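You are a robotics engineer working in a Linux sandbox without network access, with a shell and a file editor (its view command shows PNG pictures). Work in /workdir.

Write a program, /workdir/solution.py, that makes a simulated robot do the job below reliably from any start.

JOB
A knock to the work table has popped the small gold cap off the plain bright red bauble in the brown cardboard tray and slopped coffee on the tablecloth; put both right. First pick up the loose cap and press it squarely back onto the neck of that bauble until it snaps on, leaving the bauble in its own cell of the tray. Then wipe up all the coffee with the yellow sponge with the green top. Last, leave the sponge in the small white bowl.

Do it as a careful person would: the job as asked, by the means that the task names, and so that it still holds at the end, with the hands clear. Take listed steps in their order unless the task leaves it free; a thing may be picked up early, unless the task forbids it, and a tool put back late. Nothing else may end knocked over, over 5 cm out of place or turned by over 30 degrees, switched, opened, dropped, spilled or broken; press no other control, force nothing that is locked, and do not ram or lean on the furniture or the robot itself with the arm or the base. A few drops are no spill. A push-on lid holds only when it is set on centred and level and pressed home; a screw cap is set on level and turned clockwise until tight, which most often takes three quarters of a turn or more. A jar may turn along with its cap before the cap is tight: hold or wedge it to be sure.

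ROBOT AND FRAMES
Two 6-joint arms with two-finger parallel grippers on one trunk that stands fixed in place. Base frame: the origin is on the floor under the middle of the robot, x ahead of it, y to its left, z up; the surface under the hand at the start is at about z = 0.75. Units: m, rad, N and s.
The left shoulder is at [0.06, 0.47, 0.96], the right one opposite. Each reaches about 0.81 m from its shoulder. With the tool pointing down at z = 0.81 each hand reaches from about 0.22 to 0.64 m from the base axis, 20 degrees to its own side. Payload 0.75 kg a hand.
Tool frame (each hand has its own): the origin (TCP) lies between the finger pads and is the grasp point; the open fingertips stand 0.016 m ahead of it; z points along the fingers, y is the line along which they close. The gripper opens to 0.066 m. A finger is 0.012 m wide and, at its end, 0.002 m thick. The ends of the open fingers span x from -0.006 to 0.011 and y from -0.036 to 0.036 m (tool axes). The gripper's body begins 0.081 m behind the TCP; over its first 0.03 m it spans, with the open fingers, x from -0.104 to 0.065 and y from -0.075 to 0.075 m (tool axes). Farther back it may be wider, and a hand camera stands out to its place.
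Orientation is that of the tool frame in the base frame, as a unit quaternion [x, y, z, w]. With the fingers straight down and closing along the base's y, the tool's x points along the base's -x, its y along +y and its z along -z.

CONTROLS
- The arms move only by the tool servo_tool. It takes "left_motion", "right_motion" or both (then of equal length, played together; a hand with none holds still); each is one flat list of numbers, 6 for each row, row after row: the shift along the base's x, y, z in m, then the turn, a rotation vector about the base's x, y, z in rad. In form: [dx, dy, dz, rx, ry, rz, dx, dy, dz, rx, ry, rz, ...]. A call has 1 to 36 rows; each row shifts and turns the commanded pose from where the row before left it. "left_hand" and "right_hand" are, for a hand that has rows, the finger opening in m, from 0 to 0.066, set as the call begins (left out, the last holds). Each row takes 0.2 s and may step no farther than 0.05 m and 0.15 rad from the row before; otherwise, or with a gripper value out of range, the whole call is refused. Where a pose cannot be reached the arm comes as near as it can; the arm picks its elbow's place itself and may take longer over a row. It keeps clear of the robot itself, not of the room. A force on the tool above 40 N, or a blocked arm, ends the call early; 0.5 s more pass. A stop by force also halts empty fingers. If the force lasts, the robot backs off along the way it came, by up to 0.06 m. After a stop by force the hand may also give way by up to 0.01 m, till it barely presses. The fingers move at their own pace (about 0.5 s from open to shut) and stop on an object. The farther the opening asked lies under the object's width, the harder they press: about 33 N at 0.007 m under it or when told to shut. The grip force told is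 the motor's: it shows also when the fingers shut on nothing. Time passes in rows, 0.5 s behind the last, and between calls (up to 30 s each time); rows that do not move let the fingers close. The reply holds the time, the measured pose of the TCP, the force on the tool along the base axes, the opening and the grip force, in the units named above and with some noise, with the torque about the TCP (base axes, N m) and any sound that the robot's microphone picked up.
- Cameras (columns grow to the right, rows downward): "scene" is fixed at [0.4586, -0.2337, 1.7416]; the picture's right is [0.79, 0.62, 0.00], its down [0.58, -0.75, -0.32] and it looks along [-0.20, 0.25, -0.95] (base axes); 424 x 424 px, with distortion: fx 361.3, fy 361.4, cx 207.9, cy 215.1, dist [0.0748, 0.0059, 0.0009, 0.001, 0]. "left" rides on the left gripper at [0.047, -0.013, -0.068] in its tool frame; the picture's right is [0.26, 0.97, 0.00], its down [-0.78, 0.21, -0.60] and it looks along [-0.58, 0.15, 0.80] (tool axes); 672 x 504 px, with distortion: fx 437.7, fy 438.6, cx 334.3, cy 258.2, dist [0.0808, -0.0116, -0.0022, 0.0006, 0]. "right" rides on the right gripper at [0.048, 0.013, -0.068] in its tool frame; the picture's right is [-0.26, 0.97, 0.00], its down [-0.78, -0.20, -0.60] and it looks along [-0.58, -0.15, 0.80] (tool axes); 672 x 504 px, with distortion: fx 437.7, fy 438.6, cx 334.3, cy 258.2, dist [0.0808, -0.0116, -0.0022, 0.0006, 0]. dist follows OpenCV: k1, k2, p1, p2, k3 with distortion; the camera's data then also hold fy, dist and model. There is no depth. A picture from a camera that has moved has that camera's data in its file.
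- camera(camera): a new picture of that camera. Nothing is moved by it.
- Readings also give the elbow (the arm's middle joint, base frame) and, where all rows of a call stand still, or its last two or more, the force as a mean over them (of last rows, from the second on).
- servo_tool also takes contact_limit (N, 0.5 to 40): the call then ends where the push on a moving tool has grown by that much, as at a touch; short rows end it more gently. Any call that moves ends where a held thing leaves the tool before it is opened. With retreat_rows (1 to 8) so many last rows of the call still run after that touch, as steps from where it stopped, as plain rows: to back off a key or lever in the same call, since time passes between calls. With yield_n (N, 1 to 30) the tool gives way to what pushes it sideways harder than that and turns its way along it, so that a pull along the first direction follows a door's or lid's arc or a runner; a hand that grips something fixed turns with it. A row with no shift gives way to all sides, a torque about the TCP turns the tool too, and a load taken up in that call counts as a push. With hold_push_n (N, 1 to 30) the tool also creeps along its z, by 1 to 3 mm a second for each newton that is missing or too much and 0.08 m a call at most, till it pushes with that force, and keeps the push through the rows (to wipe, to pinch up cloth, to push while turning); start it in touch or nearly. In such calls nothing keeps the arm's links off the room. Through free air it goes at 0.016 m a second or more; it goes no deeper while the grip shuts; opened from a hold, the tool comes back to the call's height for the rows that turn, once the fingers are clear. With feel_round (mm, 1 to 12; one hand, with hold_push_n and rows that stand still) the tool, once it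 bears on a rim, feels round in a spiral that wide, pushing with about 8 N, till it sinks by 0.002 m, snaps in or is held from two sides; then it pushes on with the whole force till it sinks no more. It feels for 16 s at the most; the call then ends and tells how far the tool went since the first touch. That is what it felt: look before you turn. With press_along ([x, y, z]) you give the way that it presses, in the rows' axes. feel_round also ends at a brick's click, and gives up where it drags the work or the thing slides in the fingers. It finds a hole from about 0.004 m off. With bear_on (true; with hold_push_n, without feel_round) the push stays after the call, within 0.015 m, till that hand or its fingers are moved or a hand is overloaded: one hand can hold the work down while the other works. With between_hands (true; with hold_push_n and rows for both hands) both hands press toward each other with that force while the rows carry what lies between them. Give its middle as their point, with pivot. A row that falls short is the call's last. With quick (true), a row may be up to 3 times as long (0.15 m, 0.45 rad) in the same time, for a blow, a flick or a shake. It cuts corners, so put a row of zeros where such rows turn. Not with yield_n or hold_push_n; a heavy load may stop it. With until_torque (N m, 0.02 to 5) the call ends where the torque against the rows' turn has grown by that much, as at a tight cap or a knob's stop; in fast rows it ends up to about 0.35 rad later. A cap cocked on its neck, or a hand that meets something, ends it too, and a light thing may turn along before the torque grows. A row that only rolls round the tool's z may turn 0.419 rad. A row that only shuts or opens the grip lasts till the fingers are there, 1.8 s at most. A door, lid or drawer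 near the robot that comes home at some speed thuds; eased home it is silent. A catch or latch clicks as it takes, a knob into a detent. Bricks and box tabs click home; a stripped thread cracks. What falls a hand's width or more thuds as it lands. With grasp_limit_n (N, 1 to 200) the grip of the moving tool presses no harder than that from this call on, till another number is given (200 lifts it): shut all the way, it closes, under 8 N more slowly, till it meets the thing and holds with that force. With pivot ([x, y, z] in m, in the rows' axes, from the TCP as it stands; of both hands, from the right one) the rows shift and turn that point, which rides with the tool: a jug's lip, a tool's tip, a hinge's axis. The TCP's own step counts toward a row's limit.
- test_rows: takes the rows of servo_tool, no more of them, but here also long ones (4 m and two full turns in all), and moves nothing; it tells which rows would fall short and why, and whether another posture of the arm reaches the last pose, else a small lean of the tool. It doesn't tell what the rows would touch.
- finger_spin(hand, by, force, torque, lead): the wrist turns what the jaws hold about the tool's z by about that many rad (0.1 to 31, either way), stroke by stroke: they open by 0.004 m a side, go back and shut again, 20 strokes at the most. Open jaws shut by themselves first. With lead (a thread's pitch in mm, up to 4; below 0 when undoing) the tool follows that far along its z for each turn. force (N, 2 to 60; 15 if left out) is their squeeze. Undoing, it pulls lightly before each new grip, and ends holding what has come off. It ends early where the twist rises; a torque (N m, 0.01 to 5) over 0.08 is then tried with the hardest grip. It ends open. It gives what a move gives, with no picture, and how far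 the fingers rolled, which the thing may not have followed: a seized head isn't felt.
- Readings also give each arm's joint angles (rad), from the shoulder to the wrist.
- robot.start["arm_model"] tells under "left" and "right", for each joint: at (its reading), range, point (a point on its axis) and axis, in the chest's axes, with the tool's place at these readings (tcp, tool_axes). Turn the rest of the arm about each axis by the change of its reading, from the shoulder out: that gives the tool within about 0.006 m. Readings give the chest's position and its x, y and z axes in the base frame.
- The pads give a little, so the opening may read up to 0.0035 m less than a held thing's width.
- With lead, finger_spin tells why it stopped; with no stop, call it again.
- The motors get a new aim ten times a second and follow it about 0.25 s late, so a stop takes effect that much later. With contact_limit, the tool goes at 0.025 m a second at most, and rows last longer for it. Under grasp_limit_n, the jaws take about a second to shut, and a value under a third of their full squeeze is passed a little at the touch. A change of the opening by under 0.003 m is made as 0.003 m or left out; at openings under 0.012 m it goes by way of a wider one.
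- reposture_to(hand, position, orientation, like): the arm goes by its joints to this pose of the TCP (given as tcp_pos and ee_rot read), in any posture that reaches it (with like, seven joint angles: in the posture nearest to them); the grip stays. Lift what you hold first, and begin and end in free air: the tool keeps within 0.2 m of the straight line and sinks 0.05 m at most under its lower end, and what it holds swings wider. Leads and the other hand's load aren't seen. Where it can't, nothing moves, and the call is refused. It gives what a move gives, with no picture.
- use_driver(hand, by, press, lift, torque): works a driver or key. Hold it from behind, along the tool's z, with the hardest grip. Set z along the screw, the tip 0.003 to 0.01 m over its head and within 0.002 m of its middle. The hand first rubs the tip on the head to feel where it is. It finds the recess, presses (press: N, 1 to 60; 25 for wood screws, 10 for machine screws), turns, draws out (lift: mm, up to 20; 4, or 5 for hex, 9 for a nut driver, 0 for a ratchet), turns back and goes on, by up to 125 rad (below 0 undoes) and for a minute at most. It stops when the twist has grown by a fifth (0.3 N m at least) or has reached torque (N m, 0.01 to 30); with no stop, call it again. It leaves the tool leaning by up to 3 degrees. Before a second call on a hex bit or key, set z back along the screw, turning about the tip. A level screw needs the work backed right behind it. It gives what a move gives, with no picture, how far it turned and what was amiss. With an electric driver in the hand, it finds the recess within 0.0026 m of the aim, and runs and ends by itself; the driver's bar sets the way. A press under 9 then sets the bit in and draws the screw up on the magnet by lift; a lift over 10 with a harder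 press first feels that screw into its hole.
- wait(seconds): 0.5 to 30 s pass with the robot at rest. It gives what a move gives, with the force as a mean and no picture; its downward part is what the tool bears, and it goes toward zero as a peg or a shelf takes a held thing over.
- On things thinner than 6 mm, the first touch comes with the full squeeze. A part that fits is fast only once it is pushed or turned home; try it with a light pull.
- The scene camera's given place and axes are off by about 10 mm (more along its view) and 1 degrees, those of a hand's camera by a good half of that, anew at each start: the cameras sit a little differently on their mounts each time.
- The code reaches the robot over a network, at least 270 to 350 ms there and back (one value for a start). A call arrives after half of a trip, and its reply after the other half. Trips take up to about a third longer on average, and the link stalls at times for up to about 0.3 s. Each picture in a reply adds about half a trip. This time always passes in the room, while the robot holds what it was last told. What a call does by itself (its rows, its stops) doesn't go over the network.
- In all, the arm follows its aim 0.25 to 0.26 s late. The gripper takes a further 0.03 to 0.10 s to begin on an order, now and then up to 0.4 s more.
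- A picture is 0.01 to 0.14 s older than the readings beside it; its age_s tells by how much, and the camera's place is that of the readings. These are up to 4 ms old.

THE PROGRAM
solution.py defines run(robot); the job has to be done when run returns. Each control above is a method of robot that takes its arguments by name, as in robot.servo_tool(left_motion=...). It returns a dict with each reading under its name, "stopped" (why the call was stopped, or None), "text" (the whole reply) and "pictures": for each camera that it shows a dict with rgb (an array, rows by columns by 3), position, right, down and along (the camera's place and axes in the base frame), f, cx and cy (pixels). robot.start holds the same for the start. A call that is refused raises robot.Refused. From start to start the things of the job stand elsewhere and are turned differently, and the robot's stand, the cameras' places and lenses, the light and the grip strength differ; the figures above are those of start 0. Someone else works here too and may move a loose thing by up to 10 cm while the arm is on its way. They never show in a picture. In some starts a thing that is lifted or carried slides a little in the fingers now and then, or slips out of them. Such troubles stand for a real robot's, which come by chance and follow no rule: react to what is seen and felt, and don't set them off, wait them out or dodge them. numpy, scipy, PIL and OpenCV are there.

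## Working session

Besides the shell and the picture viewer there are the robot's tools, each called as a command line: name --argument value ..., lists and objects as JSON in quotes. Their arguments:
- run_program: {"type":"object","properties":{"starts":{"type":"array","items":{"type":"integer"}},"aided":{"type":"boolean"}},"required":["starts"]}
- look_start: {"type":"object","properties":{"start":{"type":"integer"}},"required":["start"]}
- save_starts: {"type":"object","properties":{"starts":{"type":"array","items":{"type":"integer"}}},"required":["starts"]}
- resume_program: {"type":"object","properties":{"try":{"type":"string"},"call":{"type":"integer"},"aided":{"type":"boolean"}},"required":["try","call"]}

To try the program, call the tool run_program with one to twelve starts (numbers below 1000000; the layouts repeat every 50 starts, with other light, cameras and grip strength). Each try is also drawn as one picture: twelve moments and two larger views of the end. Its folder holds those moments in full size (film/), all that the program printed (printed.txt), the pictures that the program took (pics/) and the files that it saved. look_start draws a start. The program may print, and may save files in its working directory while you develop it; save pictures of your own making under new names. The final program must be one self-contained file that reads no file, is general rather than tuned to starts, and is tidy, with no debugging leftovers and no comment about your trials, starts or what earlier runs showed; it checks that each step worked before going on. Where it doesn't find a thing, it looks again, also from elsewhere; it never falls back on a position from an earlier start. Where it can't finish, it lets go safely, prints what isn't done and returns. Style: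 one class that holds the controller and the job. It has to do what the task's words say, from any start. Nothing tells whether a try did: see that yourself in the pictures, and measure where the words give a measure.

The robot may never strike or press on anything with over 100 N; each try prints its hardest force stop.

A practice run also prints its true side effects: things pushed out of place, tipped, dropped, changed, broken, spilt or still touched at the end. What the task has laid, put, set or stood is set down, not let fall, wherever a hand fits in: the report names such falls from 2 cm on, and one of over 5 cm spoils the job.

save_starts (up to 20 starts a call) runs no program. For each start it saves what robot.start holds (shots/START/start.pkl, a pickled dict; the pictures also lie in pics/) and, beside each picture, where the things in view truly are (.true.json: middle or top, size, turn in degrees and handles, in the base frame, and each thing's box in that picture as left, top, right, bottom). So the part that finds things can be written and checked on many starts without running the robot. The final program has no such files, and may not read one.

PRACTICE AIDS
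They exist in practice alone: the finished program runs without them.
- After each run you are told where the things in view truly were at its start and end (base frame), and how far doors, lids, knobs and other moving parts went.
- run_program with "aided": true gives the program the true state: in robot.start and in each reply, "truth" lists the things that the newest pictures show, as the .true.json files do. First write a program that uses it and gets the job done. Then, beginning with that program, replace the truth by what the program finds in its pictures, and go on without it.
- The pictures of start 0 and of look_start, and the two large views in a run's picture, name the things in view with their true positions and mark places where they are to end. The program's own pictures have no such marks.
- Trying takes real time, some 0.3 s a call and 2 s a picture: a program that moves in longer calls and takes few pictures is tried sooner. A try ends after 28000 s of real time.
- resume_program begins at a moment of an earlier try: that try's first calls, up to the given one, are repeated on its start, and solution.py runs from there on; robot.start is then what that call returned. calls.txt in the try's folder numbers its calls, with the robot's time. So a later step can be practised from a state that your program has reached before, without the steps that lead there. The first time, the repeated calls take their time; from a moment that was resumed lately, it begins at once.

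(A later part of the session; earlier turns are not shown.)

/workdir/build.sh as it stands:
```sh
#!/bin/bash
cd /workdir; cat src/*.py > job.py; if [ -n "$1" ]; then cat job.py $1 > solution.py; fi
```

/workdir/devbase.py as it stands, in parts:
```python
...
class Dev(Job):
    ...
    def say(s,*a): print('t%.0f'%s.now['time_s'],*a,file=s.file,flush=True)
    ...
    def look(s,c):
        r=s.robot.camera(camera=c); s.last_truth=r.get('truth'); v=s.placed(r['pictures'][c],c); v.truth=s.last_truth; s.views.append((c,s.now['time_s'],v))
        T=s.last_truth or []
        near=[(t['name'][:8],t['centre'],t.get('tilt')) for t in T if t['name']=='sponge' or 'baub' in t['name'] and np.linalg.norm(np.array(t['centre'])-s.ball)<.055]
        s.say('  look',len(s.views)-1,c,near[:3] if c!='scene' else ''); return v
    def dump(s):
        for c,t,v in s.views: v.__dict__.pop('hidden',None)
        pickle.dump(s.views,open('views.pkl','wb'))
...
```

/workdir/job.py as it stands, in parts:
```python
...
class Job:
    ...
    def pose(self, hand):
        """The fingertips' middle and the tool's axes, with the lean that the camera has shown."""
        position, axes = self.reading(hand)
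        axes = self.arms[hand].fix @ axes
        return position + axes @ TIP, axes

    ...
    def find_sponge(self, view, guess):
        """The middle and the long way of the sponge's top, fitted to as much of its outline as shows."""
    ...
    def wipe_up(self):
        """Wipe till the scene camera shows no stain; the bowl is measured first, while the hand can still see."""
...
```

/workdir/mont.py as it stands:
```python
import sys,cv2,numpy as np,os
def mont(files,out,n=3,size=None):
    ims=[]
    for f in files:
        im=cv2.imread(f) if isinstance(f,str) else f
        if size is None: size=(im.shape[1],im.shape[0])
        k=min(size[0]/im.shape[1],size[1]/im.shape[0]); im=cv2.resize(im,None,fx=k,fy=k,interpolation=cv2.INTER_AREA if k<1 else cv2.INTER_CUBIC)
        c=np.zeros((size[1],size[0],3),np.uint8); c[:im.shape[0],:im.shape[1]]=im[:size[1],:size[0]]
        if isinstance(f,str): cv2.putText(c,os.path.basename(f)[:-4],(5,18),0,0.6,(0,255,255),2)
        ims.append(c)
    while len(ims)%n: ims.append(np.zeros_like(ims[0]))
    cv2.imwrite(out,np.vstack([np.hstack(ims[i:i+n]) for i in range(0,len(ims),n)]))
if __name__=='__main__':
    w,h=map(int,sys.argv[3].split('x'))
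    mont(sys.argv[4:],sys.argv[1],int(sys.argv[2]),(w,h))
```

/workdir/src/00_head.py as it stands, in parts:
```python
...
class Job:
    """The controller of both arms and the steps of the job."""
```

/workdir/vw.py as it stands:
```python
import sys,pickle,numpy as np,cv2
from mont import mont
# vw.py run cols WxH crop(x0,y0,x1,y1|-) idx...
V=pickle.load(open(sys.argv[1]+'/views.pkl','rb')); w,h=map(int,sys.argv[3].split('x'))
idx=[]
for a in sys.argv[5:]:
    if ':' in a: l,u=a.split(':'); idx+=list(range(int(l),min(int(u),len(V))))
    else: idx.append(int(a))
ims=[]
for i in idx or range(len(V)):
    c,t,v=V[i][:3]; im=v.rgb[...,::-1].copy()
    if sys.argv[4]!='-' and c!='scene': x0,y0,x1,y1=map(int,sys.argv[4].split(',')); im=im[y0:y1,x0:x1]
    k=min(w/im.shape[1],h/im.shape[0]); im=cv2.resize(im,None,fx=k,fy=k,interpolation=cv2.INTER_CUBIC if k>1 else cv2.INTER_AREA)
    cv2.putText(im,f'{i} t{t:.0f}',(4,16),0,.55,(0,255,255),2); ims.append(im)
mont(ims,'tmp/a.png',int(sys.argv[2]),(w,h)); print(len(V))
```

run_program --starts '[36,37,45,27]' --aided true

```text
start 36: the program crashed; ended at 186 s after 67 calls; force stops 0; side effects: none; picture: runs/030_start36/film.png
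truly, at the start (base frame, m): plain bauble middle [0.324, 0.278, 0.786], turned -90.0 degrees; sponge middle [0.254, -0.352, 0.766]; weighing bowl middle [0.393, -0.268, 0.774], turned -142.0 degrees; bauble cap middle [0.324, 0.134, 0.823], turned -90.0 degrees; bauble cap middle [0.396, 0.134, 0.823], turned -90.0 degrees; plain bauble middle [0.324, 0.062, 0.786], turned -90.0 degrees; plain bauble middle [0.324, 0.134, 0.786], turned -90.0 degrees; bauble cap middle [0.324, 0.206, 0.823], turned -90.0 degrees; plain bauble middle [0.396, 0.134, 0.786], turned -90.0 degrees; bauble cap middle [0.396, 0.206, 0.823], turned -90.0 degrees; plain bauble middle [0.324, 0.206, 0.786], turned -90.0 degrees; plain bauble middle [0.396, 0.206, 0.786], turned -90.0 degrees; bauble tray middle [0.36, 0.17, 0.764], turned -90.0 degrees; turntable switch middle [0.478, 0.107, 0.767], slid to 0.0 (shut 0.0, open 0.014); bauble cap middle [0.396, 0.278, 0.823], turned -90.0 degrees; bauble cap middle [0.24, 0.02, 0.759], turned -90.0 degrees
truly, at the end (base frame, m): plain bauble middle [0.324, 0.278, 0.786], turned -90.0 degrees; sponge middle [0.396, -0.28, 0.8]; weighing bowl middle [0.39, -0.27, 0.774], turned -146.0 degrees; rubber stamp middle [0.49, -0.39, 0.789], turned -90.0 degrees; transfer sheet middle [0.52, -0.28, 0.751], its own corners [[0.475, -0.235, 0.75], [0.475, -0.325, 0.75], [0.565, -0.325, 0.75], [0.565, -0.235, 0.75]], 100% lying open; kitchen scale tare button middle [0.489, -0.155, 0.769], slid to -0.0 (shut 0.0, open 0.002); gift card middle [0.495, -0.51, 0.75], turned -90.0 degrees; ink pad middle [0.63, -0.39, 0.758], turned -90.0 degrees; kitchen scale middle [0.575, -0.1, 0.759], turned -90.0 degrees; coin middle [0.565, -0.53, 0.751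], turned -90.0 degrees; bauble cap middle [0.396, 0.278, 0.823], turned -90.0 degrees; bauble top half middle [0.71, -0.25, 0.819], turned -90.0 degrees; fillable bauble middle [0.71, -0.25, 0.773], turned -90.0 degrees; bauble cap middle [0.324, 0.062, 0.823], turned -90.0 degrees; wooden ring stand middle [0.71, -0.25, 0.757], turned -90.0 degrees; bauble cap middle [0.24, 0.02, 0.759], turned -90.0 degrees
truly, parts that move: turntable switch slides from 0 (shut) to 14 (open) mm: 0 at the start, 0 to 0 on the way, 0 at the end; kitchen scale tare button slides from 0 (shut) to 2 (open) mm: -0 at the start, -0 to -0 on the way, -0 at the end; engraver switch slides from 0 (shut) to 14 (open) mm: 0 at the start, 0 to 0 on the way, 0 at the end; start key slides from 0 (shut) to 2 (open) mm: -0 at the start, -0 to -0 on the way, -0 at the end; turntable plate turns from 0 (shut) to 360 (open) degrees: 0 at the start, 0 to 0 on the way, 0 at the end; cash box lid turns from 0 (shut) to 105 (open) degrees: -0 at the start, -0 to -0 on the way, -0 at the end
Traceback (most recent call last):
  File "solution.py", line 1381, in run
    J.wipe_up(); J.stow_sponge(); J.say('fix',J.turn_of(J.arms[h].fix)*1e3)
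                 ~~~~~~~~~~~~~^^
  File "solution.py", line 1196, in stow_sponge
    self.take_sponge(hand)
    ~~~~~~~~~~~~~~~~^^^^^^
  File "solution.py", line 1366, in g
    r=f(s,*a,**k)
  File "solution.py", line 1215, in take_sponge
    sponge = self.locate(hand, self.spot_sponge, "sponge", guess)[1]
             ~~~~~~~~~~~^^^^^^^^^^^^^^^^^^^^^^^^^^^^^^^^^^^^^^^^^
  File "solution.py", line 1366, in g
    r=f(s,*a,**k)
  File "solution.py", line 927, in locate
    for place in chain(known, (patch.centre for patch in self.guesses(hand, spot))):
                 ~~~~~^^^^^^^^^^^^^^^^^^^^^^^^^^^^^^^^^^^^^^^^^^^^^^^^^^^^^^^^^^^^^
  File "solution.py", line 927, in <genexpr>
    for place in chain(known, (patch.centre for patch in self.guesses(hand, spot))):
                                                         ~~~~~~~~~~~~^^^^^^^^^^^^
  File "solution.py", line 922, in guesses
    yield from spot(self.look_down_at(hand, np.array([x, y]), 0.22))[:1]
                    ~~~~~~~~~~~~~~~~~^^^^^^^^^^^^^^^^^^^^^^^^^^^^^^
  File "solution.py", line 905, in look_down_at
    outward = self.unit(self.outreach(hand, place)) if hand == "right" else AHEAD
                        ~~~~~~~~~~~~~^^^^^^^^^^^^^
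  File "solution.py", line 343, in outreach
    return (place - self.arms[hand].points[1]) * [1, 1, 0]
            ~~~~~~^~~~~~~~~~~~~~~~~~~~~~~~~~~
ValueError: operands could not be broadcast together with shapes (2,) (3,)

start 37: the program crashed; ended at 86 s after 37 calls; force stops 0; side effects: sponge was laid on the spill, not wiped over it; picture: runs/030_start37/film.png
truly, at the start (base frame, m): plain bauble middle [0.324, 0.278, 0.786], turned -90.0 degrees; sponge middle [0.28, -0.212, 0.766]; weighing bowl middle [0.316, -0.322, 0.774], turned 2.0 degrees; bauble cap middle [0.324, 0.134, 0.823], turned -90.0 degrees; bauble cap middle [0.324, 0.062, 0.823], turned -90.0 degrees; bauble cap middle [0.396, 0.134, 0.823], turned -90.0 degrees; bauble cap middle [0.324, 0.206, 0.823], turned -90.0 degrees; bauble cap middle [0.396, 0.206, 0.823], turned -90.0 degrees; plain bauble middle [0.324, 0.134, 0.786], turned -90.0 degrees; plain bauble middle [0.324, 0.062, 0.786], turned -90.0 degrees; plain bauble middle [0.396, 0.134, 0.786], turned -90.0 degrees; plain bauble middle [0.324, 0.206, 0.786], turned -90.0 degrees; bauble cap middle [0.396, 0.278, 0.823], turned -90.0 degrees; plain bauble middle [0.396, 0.206, 0.786], turned -90.0 degrees; bauble tray middle [0.36, 0.17, 0.764], turned -90.0 degrees; kitchen scale tare button middle [0.489, -0.155, 0.769], slid to -0.0 (shut 0.0, open 0.002)
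truly, at the end (base frame, m): plain bauble middle [0.324, 0.278, 0.786], turned -90.0 degrees; sponge middle [0.276, -0.208, 0.783]; weighing bowl middle [0.316, -0.322, 0.774], turned 2.0 degrees; bauble cap middle [0.396, 0.278, 0.823], turned -90.0 degrees; heat press switch middle [0.484, 0.577, 0.771], slid to 0.0 (shut 0.0, open 0.014); plain bauble middle [0.396, 0.278, 0.786], turned -90.0 degrees; rubber stamp middle [0.49, -0.39, 0.789], turned -90.0 degrees; bauble cap middle [0.324, 0.206, 0.823], turned -90.0 degrees; gift card middle [0.495, -0.51, 0.75], turned -90.0 degrees; white print blank middle [0.495, 0.46, 0.751], turned -90.0 degrees; bauble cap middle [0.396, 0.206, 0.823], turned -90.0 degrees; plain bauble middle [0.324, 0.206, 0.786], turned -90.0 degrees; engraver switch middle [0.584, 0.287, 0.95], slid to 0.0 (shut 0.0, open 0.014); start key middle [0.63, 0.34, 0.987], slid to -0.0 (shut 0.0, open 0.002); plain bauble middle [0.396, 0.206, 0.786], turned -90.0 degrees; cash box lid middle [0.55, -0.725, 0.826], turned to -0.0 degrees (shut 0.0, open 105.0)
truly, parts that move: kitchen scale tare button slides from 0 (shut) to 2 (open) mm: -0 at the start, -0 to -0 on the way, -0 at the end; engraver switch slides from 0 (shut) to 14 (open) mm: 0 at the start, 0 to 0 on the way, 0 at the end; start key slides from 0 (shut) to 2 (open) mm: -0 at the start, -0 to -0 on the way, -0 at the end; cash box lid turns from 0 (shut) to 105 (open) degrees: -0 at the start, -0 to -0 on the way, -0 at the end; heat press switch slides from 0 (shut) to 14 (open) mm: 0 at the start, 0 to 0 on the way, 0 at the end; turntable switch slides from 0 (shut) to 14 (open) mm: 0 at the start, 0 to 0 on the way, 0 at the end
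Traceback (most recent call last):
  File "solution.py", line 1381, in run
    J.wipe_up(); J.stow_sponge(); J.say('fix',J.turn_of(J.arms[h].fix)*1e3)
    ~~~~~~~~~^^
  File "solution.py", line 1180, in wipe_up
    self.take_sponge(hand)
    ~~~~~~~~~~~~~~~~^^^^^^
  File "solution.py", line 1366, in g
    r=f(s,*a,**k)
  File "solution.py", line 1215, in take_sponge
    sponge = self.locate(hand, self.spot_sponge, "sponge", guess)[1]
             ~~~~~~~~~~~^^^^^^^^^^^^^^^^^^^^^^^^^^^^^^^^^^^^^^^^^
  File "solution.py", line 1366, in g
    r=f(s,*a,**k)
  File "solution.py", line 927, in locate
    for place in chain(known, (patch.centre for patch in self.guesses(hand, spot))):
                 ~~~~~^^^^^^^^^^^^^^^^^^^^^^^^^^^^^^^^^^^^^^^^^^^^^^^^^^^^^^^^^^^^^
  File "solution.py", line 927, in <genexpr>
    for place in chain(known, (patch.centre for patch in self.guesses(hand, spot))):
                                                         ~~~~~~~~~~~~^^^^^^^^^^^^
  File "solution.py", line 922, in guesses
    yield from spot(self.look_down_at(hand, np.array([x, y]), 0.22))[:1]
                    ~~~~~~~~~~~~~~~~~^^^^^^^^^^^^^^^^^^^^^^^^^^^^^^
  File "solution.py", line 905, in look_down_at
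    outward = self.unit(self.outreach(hand, place)) if hand == "right" else AHEAD
                        ~~~~~~~~~~~~~^^^^^^^^^^^^^
  File "solution.py", line 343, in outreach
    return (place - self.arms[hand].points[1]) * [1, 1, 0]
            ~~~~~~^~~~~~~~~~~~~~~~~~~~~~~~~~~
ValueError: operands could not be broadcast together with shapes (2,) (3,)

start 45: the program crashed; ended at 165 s after 61 calls; force stops 0; side effects: none; picture: runs/030_start45/film.png
truly, at the start (base frame, m): plain bauble middle [0.424, 0.328, 0.786], turned -90.0 degrees; sponge middle [0.373, -0.165, 0.766]; weighing bowl middle [0.514, -0.217, 0.774], turned -4.0 degrees; bauble cap middle [0.424, 0.256, 0.823], turned -90.0 degrees; bauble cap middle [0.424, 0.184, 0.823], turned -90.0 degrees; bauble cap middle [0.424, 0.112, 0.823], turned -90.0 degrees; plain bauble middle [0.424, 0.256, 0.786], turned -90.0 degrees; bauble cap middle [0.496, 0.256, 0.823], turned -90.0 degrees; plain bauble middle [0.424, 0.184, 0.786], turned -90.0 degrees; bauble cap middle [0.496, 0.184, 0.823], turned -90.0 degrees; bauble cap middle [0.496, 0.328, 0.823], turned -90.0 degrees; plain bauble middle [0.424, 0.112, 0.786], turned -90.0 degrees; plain bauble middle [0.496, 0.256, 0.786], turned -90.0 degrees; plain bauble middle [0.496, 0.184, 0.786], turned -90.0 degrees; bauble tray middle [0.46, 0.22, 0.764], turned -90.0 degrees; plain bauble middle [0.496, 0.328, 0.786], turned -90.0 degrees
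truly, at the end (base frame, m): plain bauble middle [0.424, 0.328, 0.786], turned -90.0 degrees; sponge middle [0.512, -0.227, 0.81]; weighing bowl middle [0.511, -0.22, 0.774], turned -7.0 degrees; bauble cap middle [0.496, 0.328, 0.823], turned -90.0 degrees; bauble cap middle [0.424, 0.256, 0.823], turned -90.0 degrees; plain bauble middle [0.496, 0.328, 0.786], turned -90.0 degrees; plain bauble middle [0.424, 0.256, 0.786], turned -90.0 degrees; bauble cap middle [0.496, 0.256, 0.823], turned -90.0 degrees; bauble cap middle [0.424, 0.184, 0.823], turned -90.0 degrees; plain bauble middle [0.496, 0.256, 0.786], turned -90.0 degrees; cash box key middle [0.57, -0.673, 0.79], turned to 0.0 degrees (shut 0.0, open 90.0); plain bauble middle [0.424, 0.184, 0.786], turned -90.0 degrees
truly, parts that move: kitchen scale tare button slides from 0 (shut) to 2 (open) mm: -0 at the start, -0 to -0 on the way, -0 at the end; turntable switch slides from 0 (shut) to 14 (open) mm: 0 at the start, 0 to 0 on the way, 0 at the end; turntable plate turns from 0 (shut) to 360 (open) degrees: 0 at the start, 0 to 0 on the way, 0 at the end; cash box lid turns from 0 (shut) to 105 (open) degrees: -0 at the start, -0 to -0 on the way, -0 at the end; cash box key turns from 0 (shut) to 90 (open) degrees: 0 at the start, 0 to 0 on the way, 0 at the end
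Traceback (most recent call last):
  File "solution.py", line 1381, in run
    J.wipe_up(); J.stow_sponge(); J.say('fix',J.turn_of(J.arms[h].fix)*1e3)
                 ~~~~~~~~~~~~~^^
  File "solution.py", line 1196, in stow_sponge
    self.take_sponge(hand)
    ~~~~~~~~~~~~~~~~^^^^^^
  File "solution.py", line 1366, in g
    r=f(s,*a,**k)
  File "solution.py", line 1215, in take_sponge
    sponge = self.locate(hand, self.spot_sponge, "sponge", guess)[1]
             ~~~~~~~~~~~^^^^^^^^^^^^^^^^^^^^^^^^^^^^^^^^^^^^^^^^^
  File "solution.py", line 1366, in g
    r=f(s,*a,**k)
  File "solution.py", line 927, in locate
    for place in chain(known, (patch.centre for patch in self.guesses(hand, spot))):
                 ~~~~~^^^^^^^^^^^^^^^^^^^^^^^^^^^^^^^^^^^^^^^^^^^^^^^^^^^^^^^^^^^^^
  File "solution.py", line 927, in <genexpr>
    for place in chain(known, (patch.centre for patch in self.guesses(hand, spot))):
                                                         ~~~~~~~~~~~~^^^^^^^^^^^^
  File "solution.py", line 922, in guesses
    yield from spot(self.look_down_at(hand, np.array([x, y]), 0.22))[:1]
                    ~~~~~~~~~~~~~~~~~^^^^^^^^^^^^^^^^^^^^^^^^^^^^^^
  File "solution.py", line 905, in look_down_at
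    outward = self.unit(self.outreach(hand, place)) if hand == "right" else AHEAD
                        ~~~~~~~~~~~~~^^^^^^^^^^^^^
  File "solution.py", line 343, in outreach
    return (place - self.arms[hand].points[1]) * [1, 1, 0]
            ~~~~~~^~~~~~~~~~~~~~~~~~~~~~~~~~~
ValueError: operands could not be broadcast together with shapes (2,) (3,)

start 27: the program ran to its end; ended at 237 s after 91 calls; force stops 0; side effects: none; picture: runs/030_start27/film.png
truly, at the start (base frame, m): plain bauble middle [0.374, 0.228, 0.786], turned -90.0 degrees; sponge middle [0.357, -0.318, 0.766]; weighing bowl middle [0.46, -0.3, 0.774], turned -90.0 degrees; bauble cap middle [0.374, 0.084, 0.823], turned -90.0 degrees; bauble cap middle [0.374, 0.156, 0.823], turned -90.0 degrees; bauble cap middle [0.374, 0.012, 0.823], turned -90.0 degrees; bauble cap middle [0.446, 0.084, 0.823], turned -90.0 degrees; bauble cap middle [0.446, 0.156, 0.823], turned -90.0 degrees; plain bauble middle [0.374, 0.084, 0.786], turned -90.0 degrees; plain bauble middle [0.374, 0.156, 0.786], turned -90.0 degrees; plain bauble middle [0.374, 0.012, 0.786], turned -90.0 degrees; bauble cap middle [0.446, 0.228, 0.823], turned -90.0 degrees; plain bauble middle [0.446, 0.084, 0.786], turned -90.0 degrees; plain bauble middle [0.446, 0.156, 0.786], turned -90.0 degrees; bauble tray middle [0.41, 0.12, 0.764], turned -90.0 degrees; plain bauble middle [0.446, 0.228, 0.786], turned -90.0 degrees
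truly, at the end (base frame, m): plain bauble middle [0.374, 0.228, 0.786], turned -90.0 degrees; sponge middle [0.48, -0.309, 0.8]; weighing bowl middle [0.476, -0.298, 0.774], turned -89.0 degrees; heat press switch middle [0.534, 0.527, 0.771], slid to 0.0 (shut 0.0, open 0.014); rubber stamp middle [0.54, -0.44, 0.789], turned -90.0 degrees; bauble cap middle [0.446, 0.228, 0.823], turned -90.0 degrees; gift card middle [0.545, -0.56, 0.75], turned -90.0 degrees; plain bauble middle [0.446, 0.228, 0.786], turned -90.0 degrees; white print blank middle [0.545, 0.41, 0.751], turned -90.0 degrees; bauble cap middle [0.374, 0.156, 0.823], turned -90.0 degrees
truly, parts that move: kitchen scale tare button slides from 0 (shut) to 2 (open) mm: -0 at the start, -0 to -0 on the way, -0 at the end; turntable switch slides from 0 (shut) to 14 (open) mm: 0 at the start, 0 to 0 on the way, 0 at the end; heat press switch slides from 0 (shut) to 14 (open) mm: 0 at the start, 0 to 0 on the way, 0 at the end; turntable plate turns from 0 (shut) to 360 (open) degrees: 0 at the start, 0 to 0 on the way, 0 at the end; cash box lid turns from 0 (shut) to 105 (open) degrees: -0 at the start, -0 to -0 on the way, -0 at the end
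```

```bash
cd /workdir; sed -i 's/np.array(\[x, y\]), 0.22/np.array([x, y, TABLE_Z]), 0.22/' src/38_seek.py; for s in 36 45; do echo == $s; sed -n '/carry_to_bowl/,$p' runs/030_start$s/log.txt | sed 's/way=.*score/score/' | cut -c1-140 | head -26; done; for s in 37 27; do echo == $s; sed -n '/> take_sponge/,$p' runs/030_start$s/log.txt | grep -v spot_bowl| sed 's/length=.*score/score/' | cut -c1-130 | head -44; done
```

```text
== 36
t133 > carry_to_bowl (right)
t139    . r [ 269.8 -331.2  873. ] F [ 4.9  2.  -5.9] w 32.5 g 9 q [ 32 -10 136   1  52  91]  
t139   look 16 scene 
t139 spot_bowl ({centre=[ 393.4 -275.5  799. ] score=0.6158})
t139   look 17 right [('sponge', [0.271, -0.334, 0.88], None)]
t139 has_sponge True
t139 carry_to_bowl True
t139 > put_sponge (right)
t144    . r [ 399.8 -288.   857.9] F [ 4.4  3.4 -1.7] w 32.5 g 10 q [ 42  17 110 -31  60 121]  
t146    . r [ 399.6 -290.1  831.9] F [-2.8 -1.6 -2.5] w 32.5 g 10 q [ 42  20 111 -33  57 122]  
t149    . r [ 401.4 -288.2  803.4] F [ 5.   4.9 -1.7] w 32.5 g 9 q [ 42  23 112 -35  53 125]  
t151    . r [ 394.  -280.7  789.8] F [ 2.7  3.5 -0.6] w 32.5 g 9 q [ 44  26 112 -35  52 127]  
t153    . r [ 394.4 -280.6  789.9] F [-1.  -2.3 -0.7] w 65.5 g 0 q [ 44  26 112 -36  52 128]  
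t157    . r [ 381.9 -261.2  833.3] F [-2.1 -2.7 -4. ] w 65.5 g 0 q [ 47  21 110 -31  59 125]  
t157 > sponge_in_bowl (right)
t163    . r [ 364.3 -283.5  950.6] F [-0.1  1.  -3.2] w 65.5 g 0 q [ 30   1 107   2  70  -2]  
t163   look 18 right [('sponge', [0.396, -0.28, 0.8], None)]
t168    . r [ 249.3 -500.2 1036.3] F [-4.5  2.4 -4.2] w 65.5 g 0 q [-11 -34 122   2  89 -11]  
t168   look 19 scene 
t168 spot_bowl ({centre=[608.1 266.4 799. ] score=0.6426})
t168 spot_bowl ({centre=[608.1 266.4 799. ] score=0.6426})
t168 sponge_in_bowl False
t168 > take_sponge (right)
t171    . r [ 249.5 -500.3 1036.6] F [-4.6  1.2 -3.3] w 65.5 g 0 q [-11 -33 122   2  89 -11]  
t171 > locate (right spot_sponge sponge None)
t171   look 20 scene 
== 45
t127 > carry_to_bowl (right)
t133    . r [ 390.3 -288.   873.9] F [ 1.3 -0.1 -3.9] w 31.3 g 9 q [ 29  10 111  -1  57  91]  
t133   look 18 scene 
t133 spot_bowl ({centre=[ 539.6 -228.1  799. ] score=0.8541})
t133   look 19 right [('sponge', [0.393, -0.292, 0.881], None)]
t133 has_sponge True
t133 carry_to_bowl True
t133 > put_sponge (right)
t138    . r [ 517.  -241.5  855.9] F [-9.1 -6.3 -3.2] w 31.3 g 10 q [ 37  37  75 -29  72 108]  
t140    . r [ 519.3 -243.7  831.3] F [-7.8 -6.4 -3. ] w 31.3 g 10 q [ 37  40  75 -30  69 110]  
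t143    . r [ 519.3 -240.4  802.2] F [ 6.4  5.  -2.4] w 31.3 g 11 q [ 37  43  76 -30  66 112]  
t145    . r [ 514.7 -232.2  791.6] F [-0.8 -1.2 -2.9] w 31.3 g 10 q [ 38  44  76 -30  65 114]  
t147    . r [ 514.2 -231.5  791.3] F [ 0.9  1.  -2.6] w 66.0 g 0 q [ 38  44  76 -30  65 114]  
t151    . r [ 502.2 -210.1  838.1] F [-8.  -7.5 -2.7] w 66.0 g 0 q [ 41  41  72 -28  73 112]  
t151 > sponge_in_bowl (right)
t157    . r [ 482.9 -234.4  952.7] F [-5.3 -3.7 -5.2] w 66.0 g 0 q [28 26 71  2 82 -1]  
t157   look 20 right [('sponge', [0.512, -0.227, 0.81], None)]
t157 sponge_in_bowl False
t157 > take_sponge (right)
t159    . r [ 483.  -234.3  953.2] F [-3.7 -2.8 -4.3] w 66.0 g 0 q [28 26 71  2 82 -1]  
t159 > locate (right spot_sponge sponge None)
t164    . r [ 251.1 -502.6 1040.4] F [-2.7 -1.  -1. ] w 66.0 g 0 q [-12 -33 121   2  89 -12]  
t164   look 21 scene 
t164 spot_bowl ({centre=[ 539.1 -200.2  799. ] score=0.6183})
t164 spot_sponge ()
t164   look 22 scene 
== 37
t43 > take_sponge (right)
t45    . r [ 253.5 -504.1 1038.8] F [2.9 0.1 1.4] w 65.9 g 0 q [-12 -29 118   2  93 -11]  
t45 > locate (right spot_sponge sponge None)
t45   look 8 scene 
t45 spot_sponge ({centre=[ 288.9 -228.   782. ] way=[990.8 135.1   0. ] score=-0.003755})
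t50    . r [ 266.1 -249.8  897.6] F [ 1.1 -0.2  0.1] w 65.9 g 0 q [ 45  -3 123   4  60  -5]  
t50   look 9 right [('sponge', [0.28, -0.212, 0.766], None)]
t50 spot_sponge ({centre=[ 279.6 -216.1  782. ] way=[994.7 102.9   0. ] score=-0.003083})
t50 locate (view {centre=[ 279.6 -216.1  782. ] way=[994.7 102.9   0. ] score=-0.003083})
t55    . r [ 277.7 -216.   821.2] F [ 3.9  2.7 -2.1] w 65.9 g 0 q [ 47  11 122   4  46  39]  
t55   look 10 right [('sponge', [0.28, -0.212, 0.766], None)]
t55 find_sponge {centre=[ 279.5 -214.7  782. ] way=[995.4  95.4   0. ] score=1.005}
t58    . r [ 277.9 -215.4  793.7] F [-1.5 -2.1 -0.7] w 65.9 g 0 q [ 47  15 123   5  41  37]  
t58   look 11 right [('sponge', [0.28, -0.212, 0.766], None)]
t58 find_sponge {centre=[ 280.1 -214.2  782. ] way=[995.6  93.7   0. ] score=1.005}
t60    . r [ 280.6 -213.2  787. ] F [ 2.7  2.1 -1.7] w 65.9 g 0 q [ 47  17 123   6  40  36]  
t62    . r [ 280.4 -214.3  786.7] F [ 0.6  0.9 -2.7] w 65.9 g 0 q [ 47  17 123   6  40  37]  
t65    . r [ 279.5 -214.5  780.2] F [-1.9 -1.3 -0.5] w 65.9 g 0 q [ 47  18 123   6  39  37]  
t67    . r [ 279.3 -214.1  773.2] F [-6.7 -5.4  0.1] w 65.9 g 0 q [ 47  19 123   6  37  37]  
t70    . r [ 280.5 -212.3  758.6] F [3.  4.4 2.5] w 65.9 g 0 q [ 47  21 123   6  35  36]  
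t72    . r [ 280.1 -213.5  758.2] F [-3.  -1.5  0.3] w 65.9 g 0 q [ 47  21 123   6  35  36]  
t72   look 12 right [('sponge', [0.277, -0.213, 0.784], None)]
t72 straddle False
t74    . r [ 280.4 -214.1  758.1] F [2.5 2.3 0.5] w 65.9 g 0 q [ 47  21 123   6  35  36]  
t74 > locate (right spot_sponge sponge [ 279.6 -216.1  782. ])
t79    . r [ 264.7 -233.3  901.1] F [5.2 7.  0. ] w 65.9 g 0 q [ 47  -1 120   5  61  -5]  
t79   look 13 right [('sponge', [0.276, -0.208, 0.783], None)]
t79 spot_sponge ()
t84    . r [ 252.2 -501.9 1031.7] F [ 3.1  0.4 -1.9] w 65.9 g 0 q [-12 -28 120   3  92 -12]  
t84   look 14 scene 
t84 spot_sponge ()
t84   look 15 scene 
t84 spot_sponge ()
== 27
t41 > take_sponge (right)
t44    . r [ 253.  -502.7 1037.4] F [-2.3  0.3 -4.4] w 66.0 g 0 q [-10 -30 119   0  92 -10]  
t44 > locate (right spot_sponge sponge None)
t44   look 7 scene 
t44 spot_sponge ({centre=[ 363.4 -299.5  782. ] way=[ 141.4 -989.9    0. ] score=-0.0005313})
t49    . r [ 335.8 -312.2  897.9] F [-6.8 -2.7 -5. ] w 66.0 g 0 q [ 29   1 118   2  63  -2]  
t49   look 8 right [('sponge', [0.357, -0.318, 0.766], None)]
t49 spot_sponge ({centre=[ 358.4 -319.2  782. ] way=[ 148.3 -988.9    0. ] score=-0.004331})
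t49 locate (view {centre=[ 358.4 -319.2  782. ] way=[ 148.3 -988.9    0. ] score=-0.004331})
t54    . r [ 355.5 -319.9  820.7] F [-1.9 -0.7 -0.5] w 66.0 g 0 q [ 26  12 120   2  50 -74]  
t56    . r [ 359.3 -318.6  821.5] F [ 3.7  1.  -2.7] w 66.0 g 0 q [ 27  12 120   2  49 -73]  
t56   look 9 right [('sponge', [0.357, -0.318, 0.766], None)]
t56 find_sponge {centre=[ 359.5 -320.7  782. ] way=[ 146.5 -989.2    0. ] score=1}
t59    . r [ 358.7 -320.2  795.3] F [-5.7 -1.2 -2.3] w 66.0 g 0 q [ 26  16 122   2  44 -74]  
t59   look 10 right [('sponge', [0.357, -0.318, 0.766], None)]
t59 find_sponge {centre=[ 359.1 -321.   782. ] way=[ 147.  -989.1    0. ] score=0.9953}
t62    . r [ 357.4 -321.3  786.3] F [-3.9 -2.2 -3.4] w 66.0 g 0 q [ 26  17 123   2  42 -74]  
t64    . r [ 358.8 -321.   786.9] F [-1.3  1.4 -1.5] w 66.0 g 0 q [ 26  17 122   2  43 -74]  
t67    . r [ 359.  -320.7  780. ] F [ 3.9  3.  -1.9] w 66.0 g 0 q [ 26  18 122   2  41 -74]  
t69    . r [ 359.4 -320.3  772.5] F [4.5 2.6 0.3] w 66.0 g 0 q [ 26  19 123   2  40 -75]  
t72    . r [ 357.3 -320.9  758.6] F [1.1 1.1 0.4] w 66.0 g 0 q [ 26  21 123   2  37 -74]  
t72   look 11 right [('sponge', [0.352, -0.319, 0.774], None)]
t72 straddle False
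t74    . r [ 357.2 -321.   758.7] F [1.3 1.9 0. ] w 66.0 g 0 q [ 26  21 123   2  37 -74]  
t74 > locate (right spot_sponge sponge [ 358.4 -319.2  782. ])
t80    . r [ 342.  -332.8  901.5] F [3.2 0.3 1.1] w 66.0 g 0 q [ 26  -1 120   0  61  -1]  
t80   look 12 right [('sponge', [0.367, -0.321, 0.766], None)]
t80 spot_sponge ({centre=[ 368.8 -321.6  782. ] way=[ 141.4 -989.9    0. ] score=-0.004501})
t80 locate (view {centre=[ 368.8 -321.6  782. ] way=[ 141.4 -989.9    0. ] score=-0.004501})
t85    . r [ 364.8 -321.1  819.9] F [-1.2 -1.2 -0.5] w 66.0 g 0 q [ 25  14 119   2  51 -74]  
t87    . r [ 369.4 -321.4  821.8] F [6.2 3.6 0.1] w 66.0 g 0 q [ 25  13 119   2  50 -74]  
t87   look 13 right [('sponge', [0.367, -0.321, 0.766], None)]
t87 find_sponge {centre=[ 370.  -323.3  782. ] way=[ 142.1 -989.9    0. ] score=0.9986}
t90    . r [ 369.  -323.7  793.3] F [ 5.6  1.6 -2.9] w 66.0 g 0 q [ 25  17 120   2  45 -75]  
t90   look 14 right [('sponge', [0.367, -0.321, 0.766], None)]
t90 find_sponge {centre=[ 369.7 -323.9  782. ] way=[ 143.9 -989.6    0. ] score=0.993}
t93    . r [ 367.6 -324.1  787.5] F [-7.3 -4.5 -2.8] w 66.0 g 0 q [ 25  18 121   2  43 -75]  
t95    . r [ 369.8 -323.1  786.6] F [-0.5 -0.1 -3.2] w 66.0 g 0 q [ 25  18 120   2  43 -75]  
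t98    . r [ 369.3 -323.3  780.6] F [-5.1 -1.5 -2.9] w 66.0 g 0 q [ 25  19 121   2  42 -75]  
t100    . r [ 368.7 -323.4  772.1] F [ 1.3  0.5 -1.4] w 66.0 g 0 q [ 25  20 121   2  41 -75]  
t102    . r [ 368.4 -322.9  758.6] F [0.  2.1 0.5] w 66.0 g 0 q [ 25  23 121   2  39 -75]  
t102   look 15 right [('sponge', [0.363, -0.321, 0.773], None)]
t102 straddle False
t105    . r [ 368.4 -323.   758.7] F [0.6 0.9 0.6] w 66.0 g 0 q [ 25  23 121   2  39 -75]  
```

```bash
cd /workdir; python vw.py runs/030_start37 4 400x300 - 10 11 12 13 >/dev/null; cp tmp/a.png tmp/a1.png; python vw.py runs/030_start27 4 400x300 - 10 11 15 19 >/dev/null; cp tmp/a.png tmp/a2.png; python vw.py runs/030_start45 4 400x300 - 13 19 20 21>/dev/null; cp tmp/a.png tmp/a3.png;  python vw.py runs/030_start36 4 400x300 - 16 17 18 19>/dev/null; python -c "
import cv2,numpy as np
cv2.imwrite('tmp/b.png',np.vstack([cv2.imread('tmp/%s.png'%n) for n in('a1','a2','a3','a')]))"; grep -E "straddle|look .* right|has_sp|pinpoint" runs/030_start27/log.txt | cut -c1-100 | tail -18; grep pinpoint runs/030*/log.txt
```

```text
23
24
t87   look 13 right [('sponge', [0.367, -0.321, 0.766], None)]
t90   look 14 right [('sponge', [0.367, -0.321, 0.766], None)]
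t102   look 15 right [('sponge', [0.363, -0.321, 0.773], None)]
t102 straddle False
t111   look 16 right [('sponge', [0.374, -0.317, 0.766], None)]
t118   look 17 right [('sponge', [0.374, -0.317, 0.766], None)]
t121   look 18 right [('sponge', [0.374, -0.317, 0.766], None)]
t142   look 19 right [('sponge', [0.375, -0.317, 0.766], None)]
t142 straddle True
t149   look 20 right [('sponge', [0.377, -0.317, 0.807], None)]
t149 has_sponge True
t197   look 22 right [('sponge', [0.314, -0.5, 0.897], None)]
t197 has_sponge True
t197   look 23 right [('sponge', [0.314, -0.5, 0.897], None)]
t197 has_sponge True
t206   look 26 right [('sponge', [0.356, -0.35, 0.884], None)]
t206 has_sponge True
t232   look 27 right [('sponge', [0.48, -0.309, 0.8], None)]
runs/030_start27/log.txt:t20 pinpoint [ 462.1 -302.1  799. ]
runs/030_start36/log.txt:t20 pinpoint [ 387.9 -268.8  799. ]
runs/030_start37/log.txt:t22 pinpoint [ 315.4 -325.3  799. ]
runs/030_start45/log.txt:t24 pinpoint [ 507.3 -221.   799. ]
```

View /workdir/tmp/b.png

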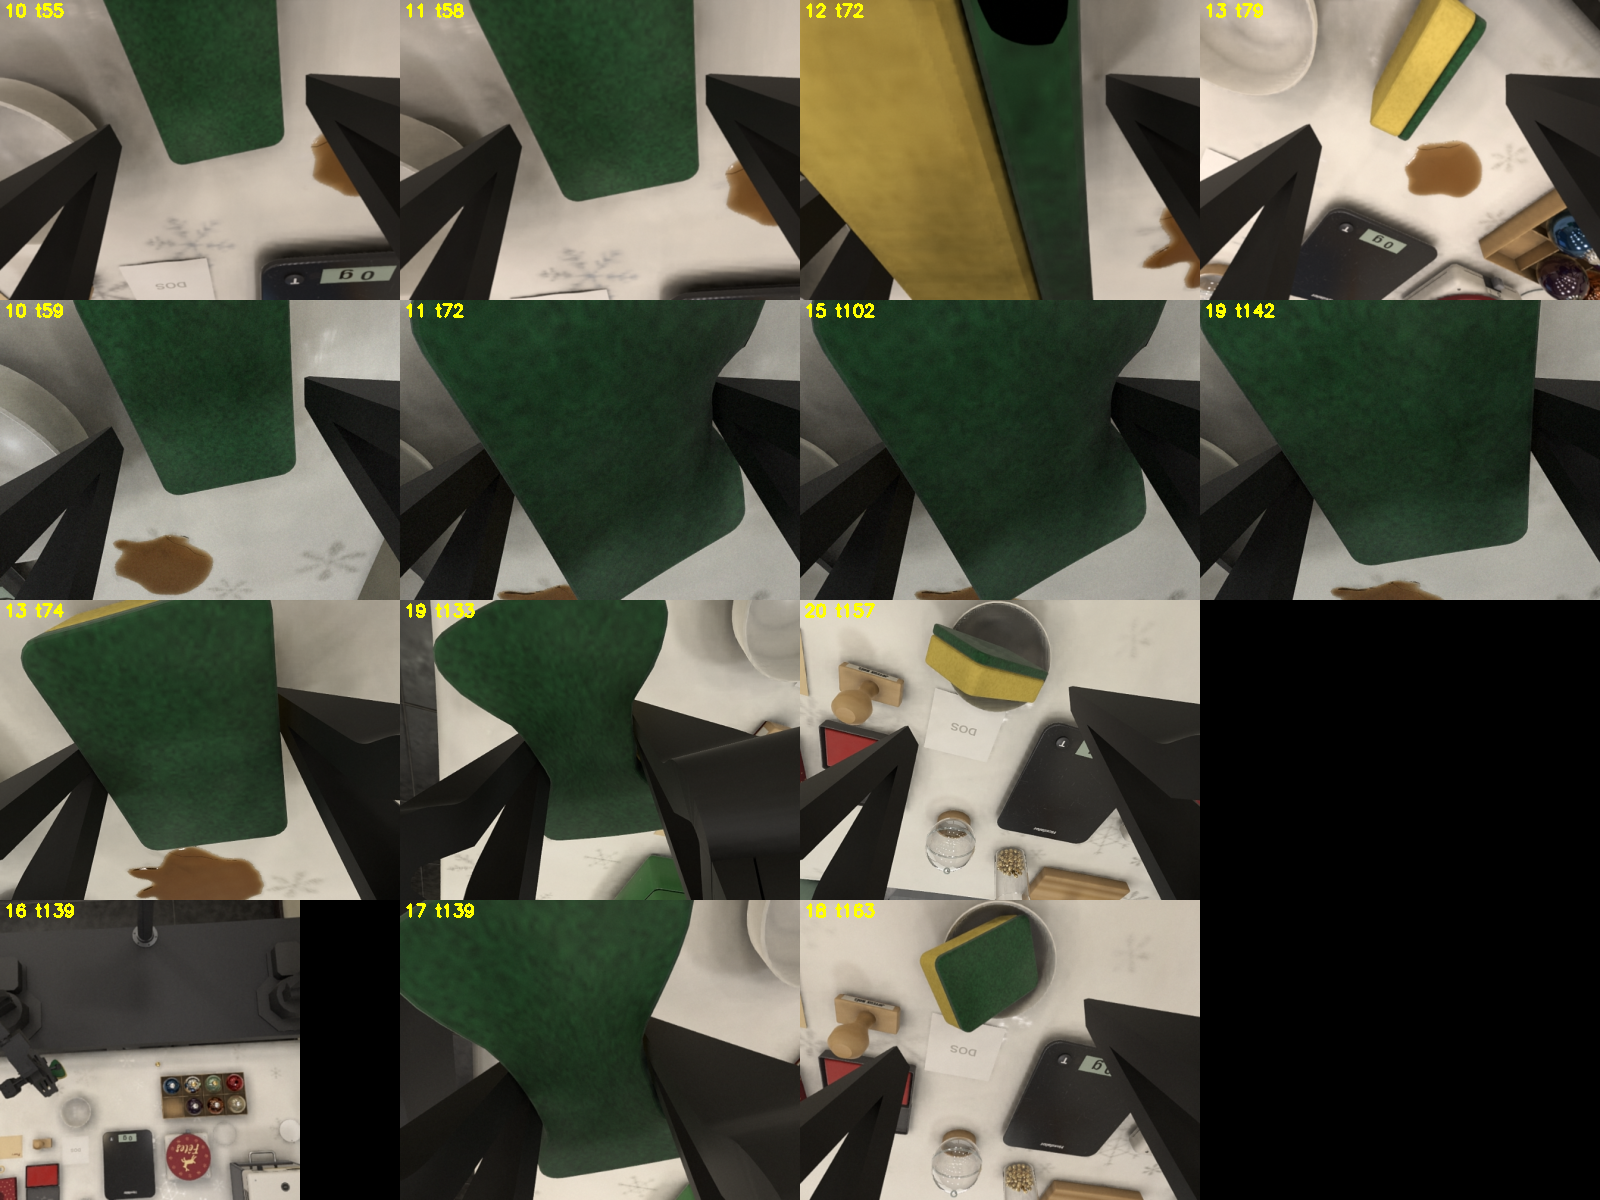

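```bash
cd /workdir
cat > devall.py <<'E'
import traceback
def run(robot):
    J=Dev(robot)
    try: drive(J,robot)
    except Exception as e: J.say('CRASH',traceback.format_exc()); print('CRASH',repr(e))
    finally: J.dump()
E
cat > devx.py <<'E'
def drive(J,robot):
    h='right'
    def straddle(hand,sponge):
        mv=J.move
        def move(*a,**k):
            r=mv(*a,**k); v=J.look(hand); s=J.find_sponge(v,sponge)
            if s: J.say('REL',J.pose(hand)[1].T@(s.centre-J.pose(hand)[0])*1e3)
            return r
        J.move=move
        Job.straddle(J,hand,sponge); raise RuntimeError('end')
    J.straddle=straddle
    J.wipe_up()
E
cat devbase.py devall.py devx.py > dev.py; ./build.sh dev.py
```

```text
(no output)
```

run_program --starts '[37,27]' --aided true

```text
start 37: the program ran to its end; ended at 73 s after 35 calls; force stops 0; side effects: sponge was laid on the spill, not wiped over it; picture: runs/031_start37/film.png
truly, at the start (base frame, m): plain bauble middle [0.324, 0.278, 0.786], turned -90.0 degrees; sponge middle [0.28, -0.212, 0.766]; weighing bowl middle [0.316, -0.322, 0.774], turned 2.0 degrees; bauble cap middle [0.324, 0.134, 0.823], turned -90.0 degrees; bauble cap middle [0.324, 0.062, 0.823], turned -90.0 degrees; bauble cap middle [0.396, 0.134, 0.823], turned -90.0 degrees; bauble cap middle [0.324, 0.206, 0.823], turned -90.0 degrees; bauble cap middle [0.396, 0.206, 0.823], turned -90.0 degrees; plain bauble middle [0.324, 0.134, 0.786], turned -90.0 degrees; plain bauble middle [0.324, 0.062, 0.786], turned -90.0 degrees; plain bauble middle [0.396, 0.134, 0.786], turned -90.0 degrees; plain bauble middle [0.324, 0.206, 0.786], turned -90.0 degrees; bauble cap middle [0.396, 0.278, 0.823], turned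 -90.0 degrees; plain bauble middle [0.396, 0.206, 0.786], turned -90.0 degrees; bauble tray middle [0.36, 0.17, 0.764], turned -90.0 degrees; kitchen scale tare button middle [0.489, -0.155, 0.769], slid to -0.0 (shut 0.0, open 0.002)
truly, at the end (base frame, m): plain bauble middle [0.324, 0.278, 0.786], turned -90.0 degrees; sponge middle [0.275, -0.214, 0.783]; weighing bowl middle [0.316, -0.322, 0.774], turned 2.0 degrees; kitchen scale tare button middle [0.489, -0.155, 0.769], slid to -0.0 (shut 0.0, open 0.002); bauble cap middle [0.24, 0.02, 0.759], turned -90.0 degrees; transfer sheet middle [0.52, -0.28, 0.751], its own corners [[0.475, -0.235, 0.75], [0.475, -0.325, 0.75], [0.565, -0.325, 0.75], [0.565, -0.235, 0.75]], 100% lying open; rubber stamp middle [0.49, -0.39, 0.789], turned -90.0 degrees; plain bauble middle [0.324, 0.062, 0.786], turned -90.0 degrees; bauble cap middle [0.324, 0.062, 0.823], turned -90.0 degrees; kitchen scale middle [0.575, -0.1, 0.759], turned -90.0 degrees; plain bauble middle [0.324, 0.134, 0.786], turned -90.0 degrees; bauble cap middle [0.396, 0.278, 0.823], turned -90.0 degrees; bauble cap middle [0.324, 0.134, 0.823], turned -90.0 degrees; plain bauble middle [0.396, 0.134, 0.786], turned -90.0 degrees; bauble cap middle [0.396, 0.134, 0.823], turned -90.0 degrees; heat press switch middle [0.484, 0.577, 0.771], slid to 0.0 (shut 0.0, open 0.014)
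truly, parts that move: kitchen scale tare button slides from 0 (shut) to 2 (open) mm: -0 at the start, -0 to -0 on the way, -0 at the end; engraver switch slides from 0 (shut) to 14 (open) mm: 0 at the start, 0 to 0 on the way, 0 at the end; start key slides from 0 (shut) to 2 (open) mm: -0 at the start, -0 to -0 on the way, -0 at the end; cash box lid turns from 0 (shut) to 105 (open) degrees: -0 at the start, -0 to -0 on the way, -0 at the end; heat press switch slides from 0 (shut) to 14 (open) mm: 0 at the start, 0 to 0 on the way, 0 at the end; turntable switch slides from 0 (shut) to 14 (open) mm: 0 at the start, 0 to 0 on the way, 0 at the end
CRASH RuntimeError('end')

start 27: the program ran to its end; ended at 70 s after 31 calls; force stops 0; side effects: sponge is still touched; sponge was laid on the spill, not wiped over it; picture: runs/031_start27/film.png
truly, at the start (base frame, m): plain bauble middle [0.374, 0.228, 0.786], turned -90.0 degrees; sponge middle [0.357, -0.318, 0.766]; weighing bowl middle [0.46, -0.3, 0.774], turned -90.0 degrees; bauble cap middle [0.374, 0.084, 0.823], turned -90.0 degrees; bauble cap middle [0.374, 0.156, 0.823], turned -90.0 degrees; bauble cap middle [0.374, 0.012, 0.823], turned -90.0 degrees; bauble cap middle [0.446, 0.084, 0.823], turned -90.0 degrees; bauble cap middle [0.446, 0.156, 0.823], turned -90.0 degrees; plain bauble middle [0.374, 0.084, 0.786], turned -90.0 degrees; plain bauble middle [0.374, 0.156, 0.786], turned -90.0 degrees; plain bauble middle [0.374, 0.012, 0.786], turned -90.0 degrees; bauble cap middle [0.446, 0.228, 0.823], turned -90.0 degrees; plain bauble middle [0.446, 0.084, 0.786], turned -90.0 degrees; plain bauble middle [0.446, 0.156, 0.786], turned -90.0 degrees; bauble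 tray middle [0.41, 0.12, 0.764], turned -90.0 degrees; plain bauble middle [0.446, 0.228, 0.786], turned -90.0 degrees
truly, at the end (base frame, m): plain bauble middle [0.374, 0.228, 0.786], turned -90.0 degrees; sponge middle [0.358, -0.318, 0.766]; weighing bowl middle [0.46, -0.3, 0.774], turned -90.0 degrees; kitchen scale tare button middle [0.539, -0.205, 0.769], slid to -0.0 (shut 0.0, open 0.002); transfer sheet middle [0.57, -0.33, 0.751], its own corners [[0.525, -0.285, 0.75], [0.525, -0.375, 0.75], [0.615, -0.375, 0.75], [0.615, -0.285, 0.75]], 100% lying open; rubber stamp middle [0.54, -0.44, 0.789], turned -90.0 degrees; bauble cap middle [0.29, -0.03, 0.759], turned -90.0 degrees; gift card middle [0.545, -0.56, 0.75], turned -90.0 degrees; kitchen scale middle [0.625, -0.15, 0.759], turned -90.0 degrees; plain bauble middle [0.374, 0.012, 0.786], turned -90.0 degrees; ink pad middle [0.68, -0.44, 0.758], turned -90.0 degrees; bauble cap middle [0.374, 0.012, 0.823], turned -90.0 degrees; heat press switch middle [0.534, 0.527, 0.771], slid to 0.0 (shut 0.0, open 0.014); plain bauble middle [0.374, 0.084, 0.786], turned -90.0 degrees; bauble cap middle [0.374, 0.084, 0.823], turned -90.0 degrees; fillable bauble middle [0.76, -0.3, 0.773], turned -90.0 degrees
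truly, parts that move: kitchen scale tare button slides from 0 (shut) to 2 (open) mm: -0 at the start, -0 to -0 on the way, -0 at the end; turntable switch slides from 0 (shut) to 14 (open) mm: 0 at the start, 0 to 0 on the way, 0 at the end; heat press switch slides from 0 (shut) to 14 (open) mm: 0 at the start, 0 to 0 on the way, 0 at the end; turntable plate turns from 0 (shut) to 360 (open) degrees: 0 at the start, 0 to 0 on the way, 0 at the end
CRASH RuntimeError('end')
```

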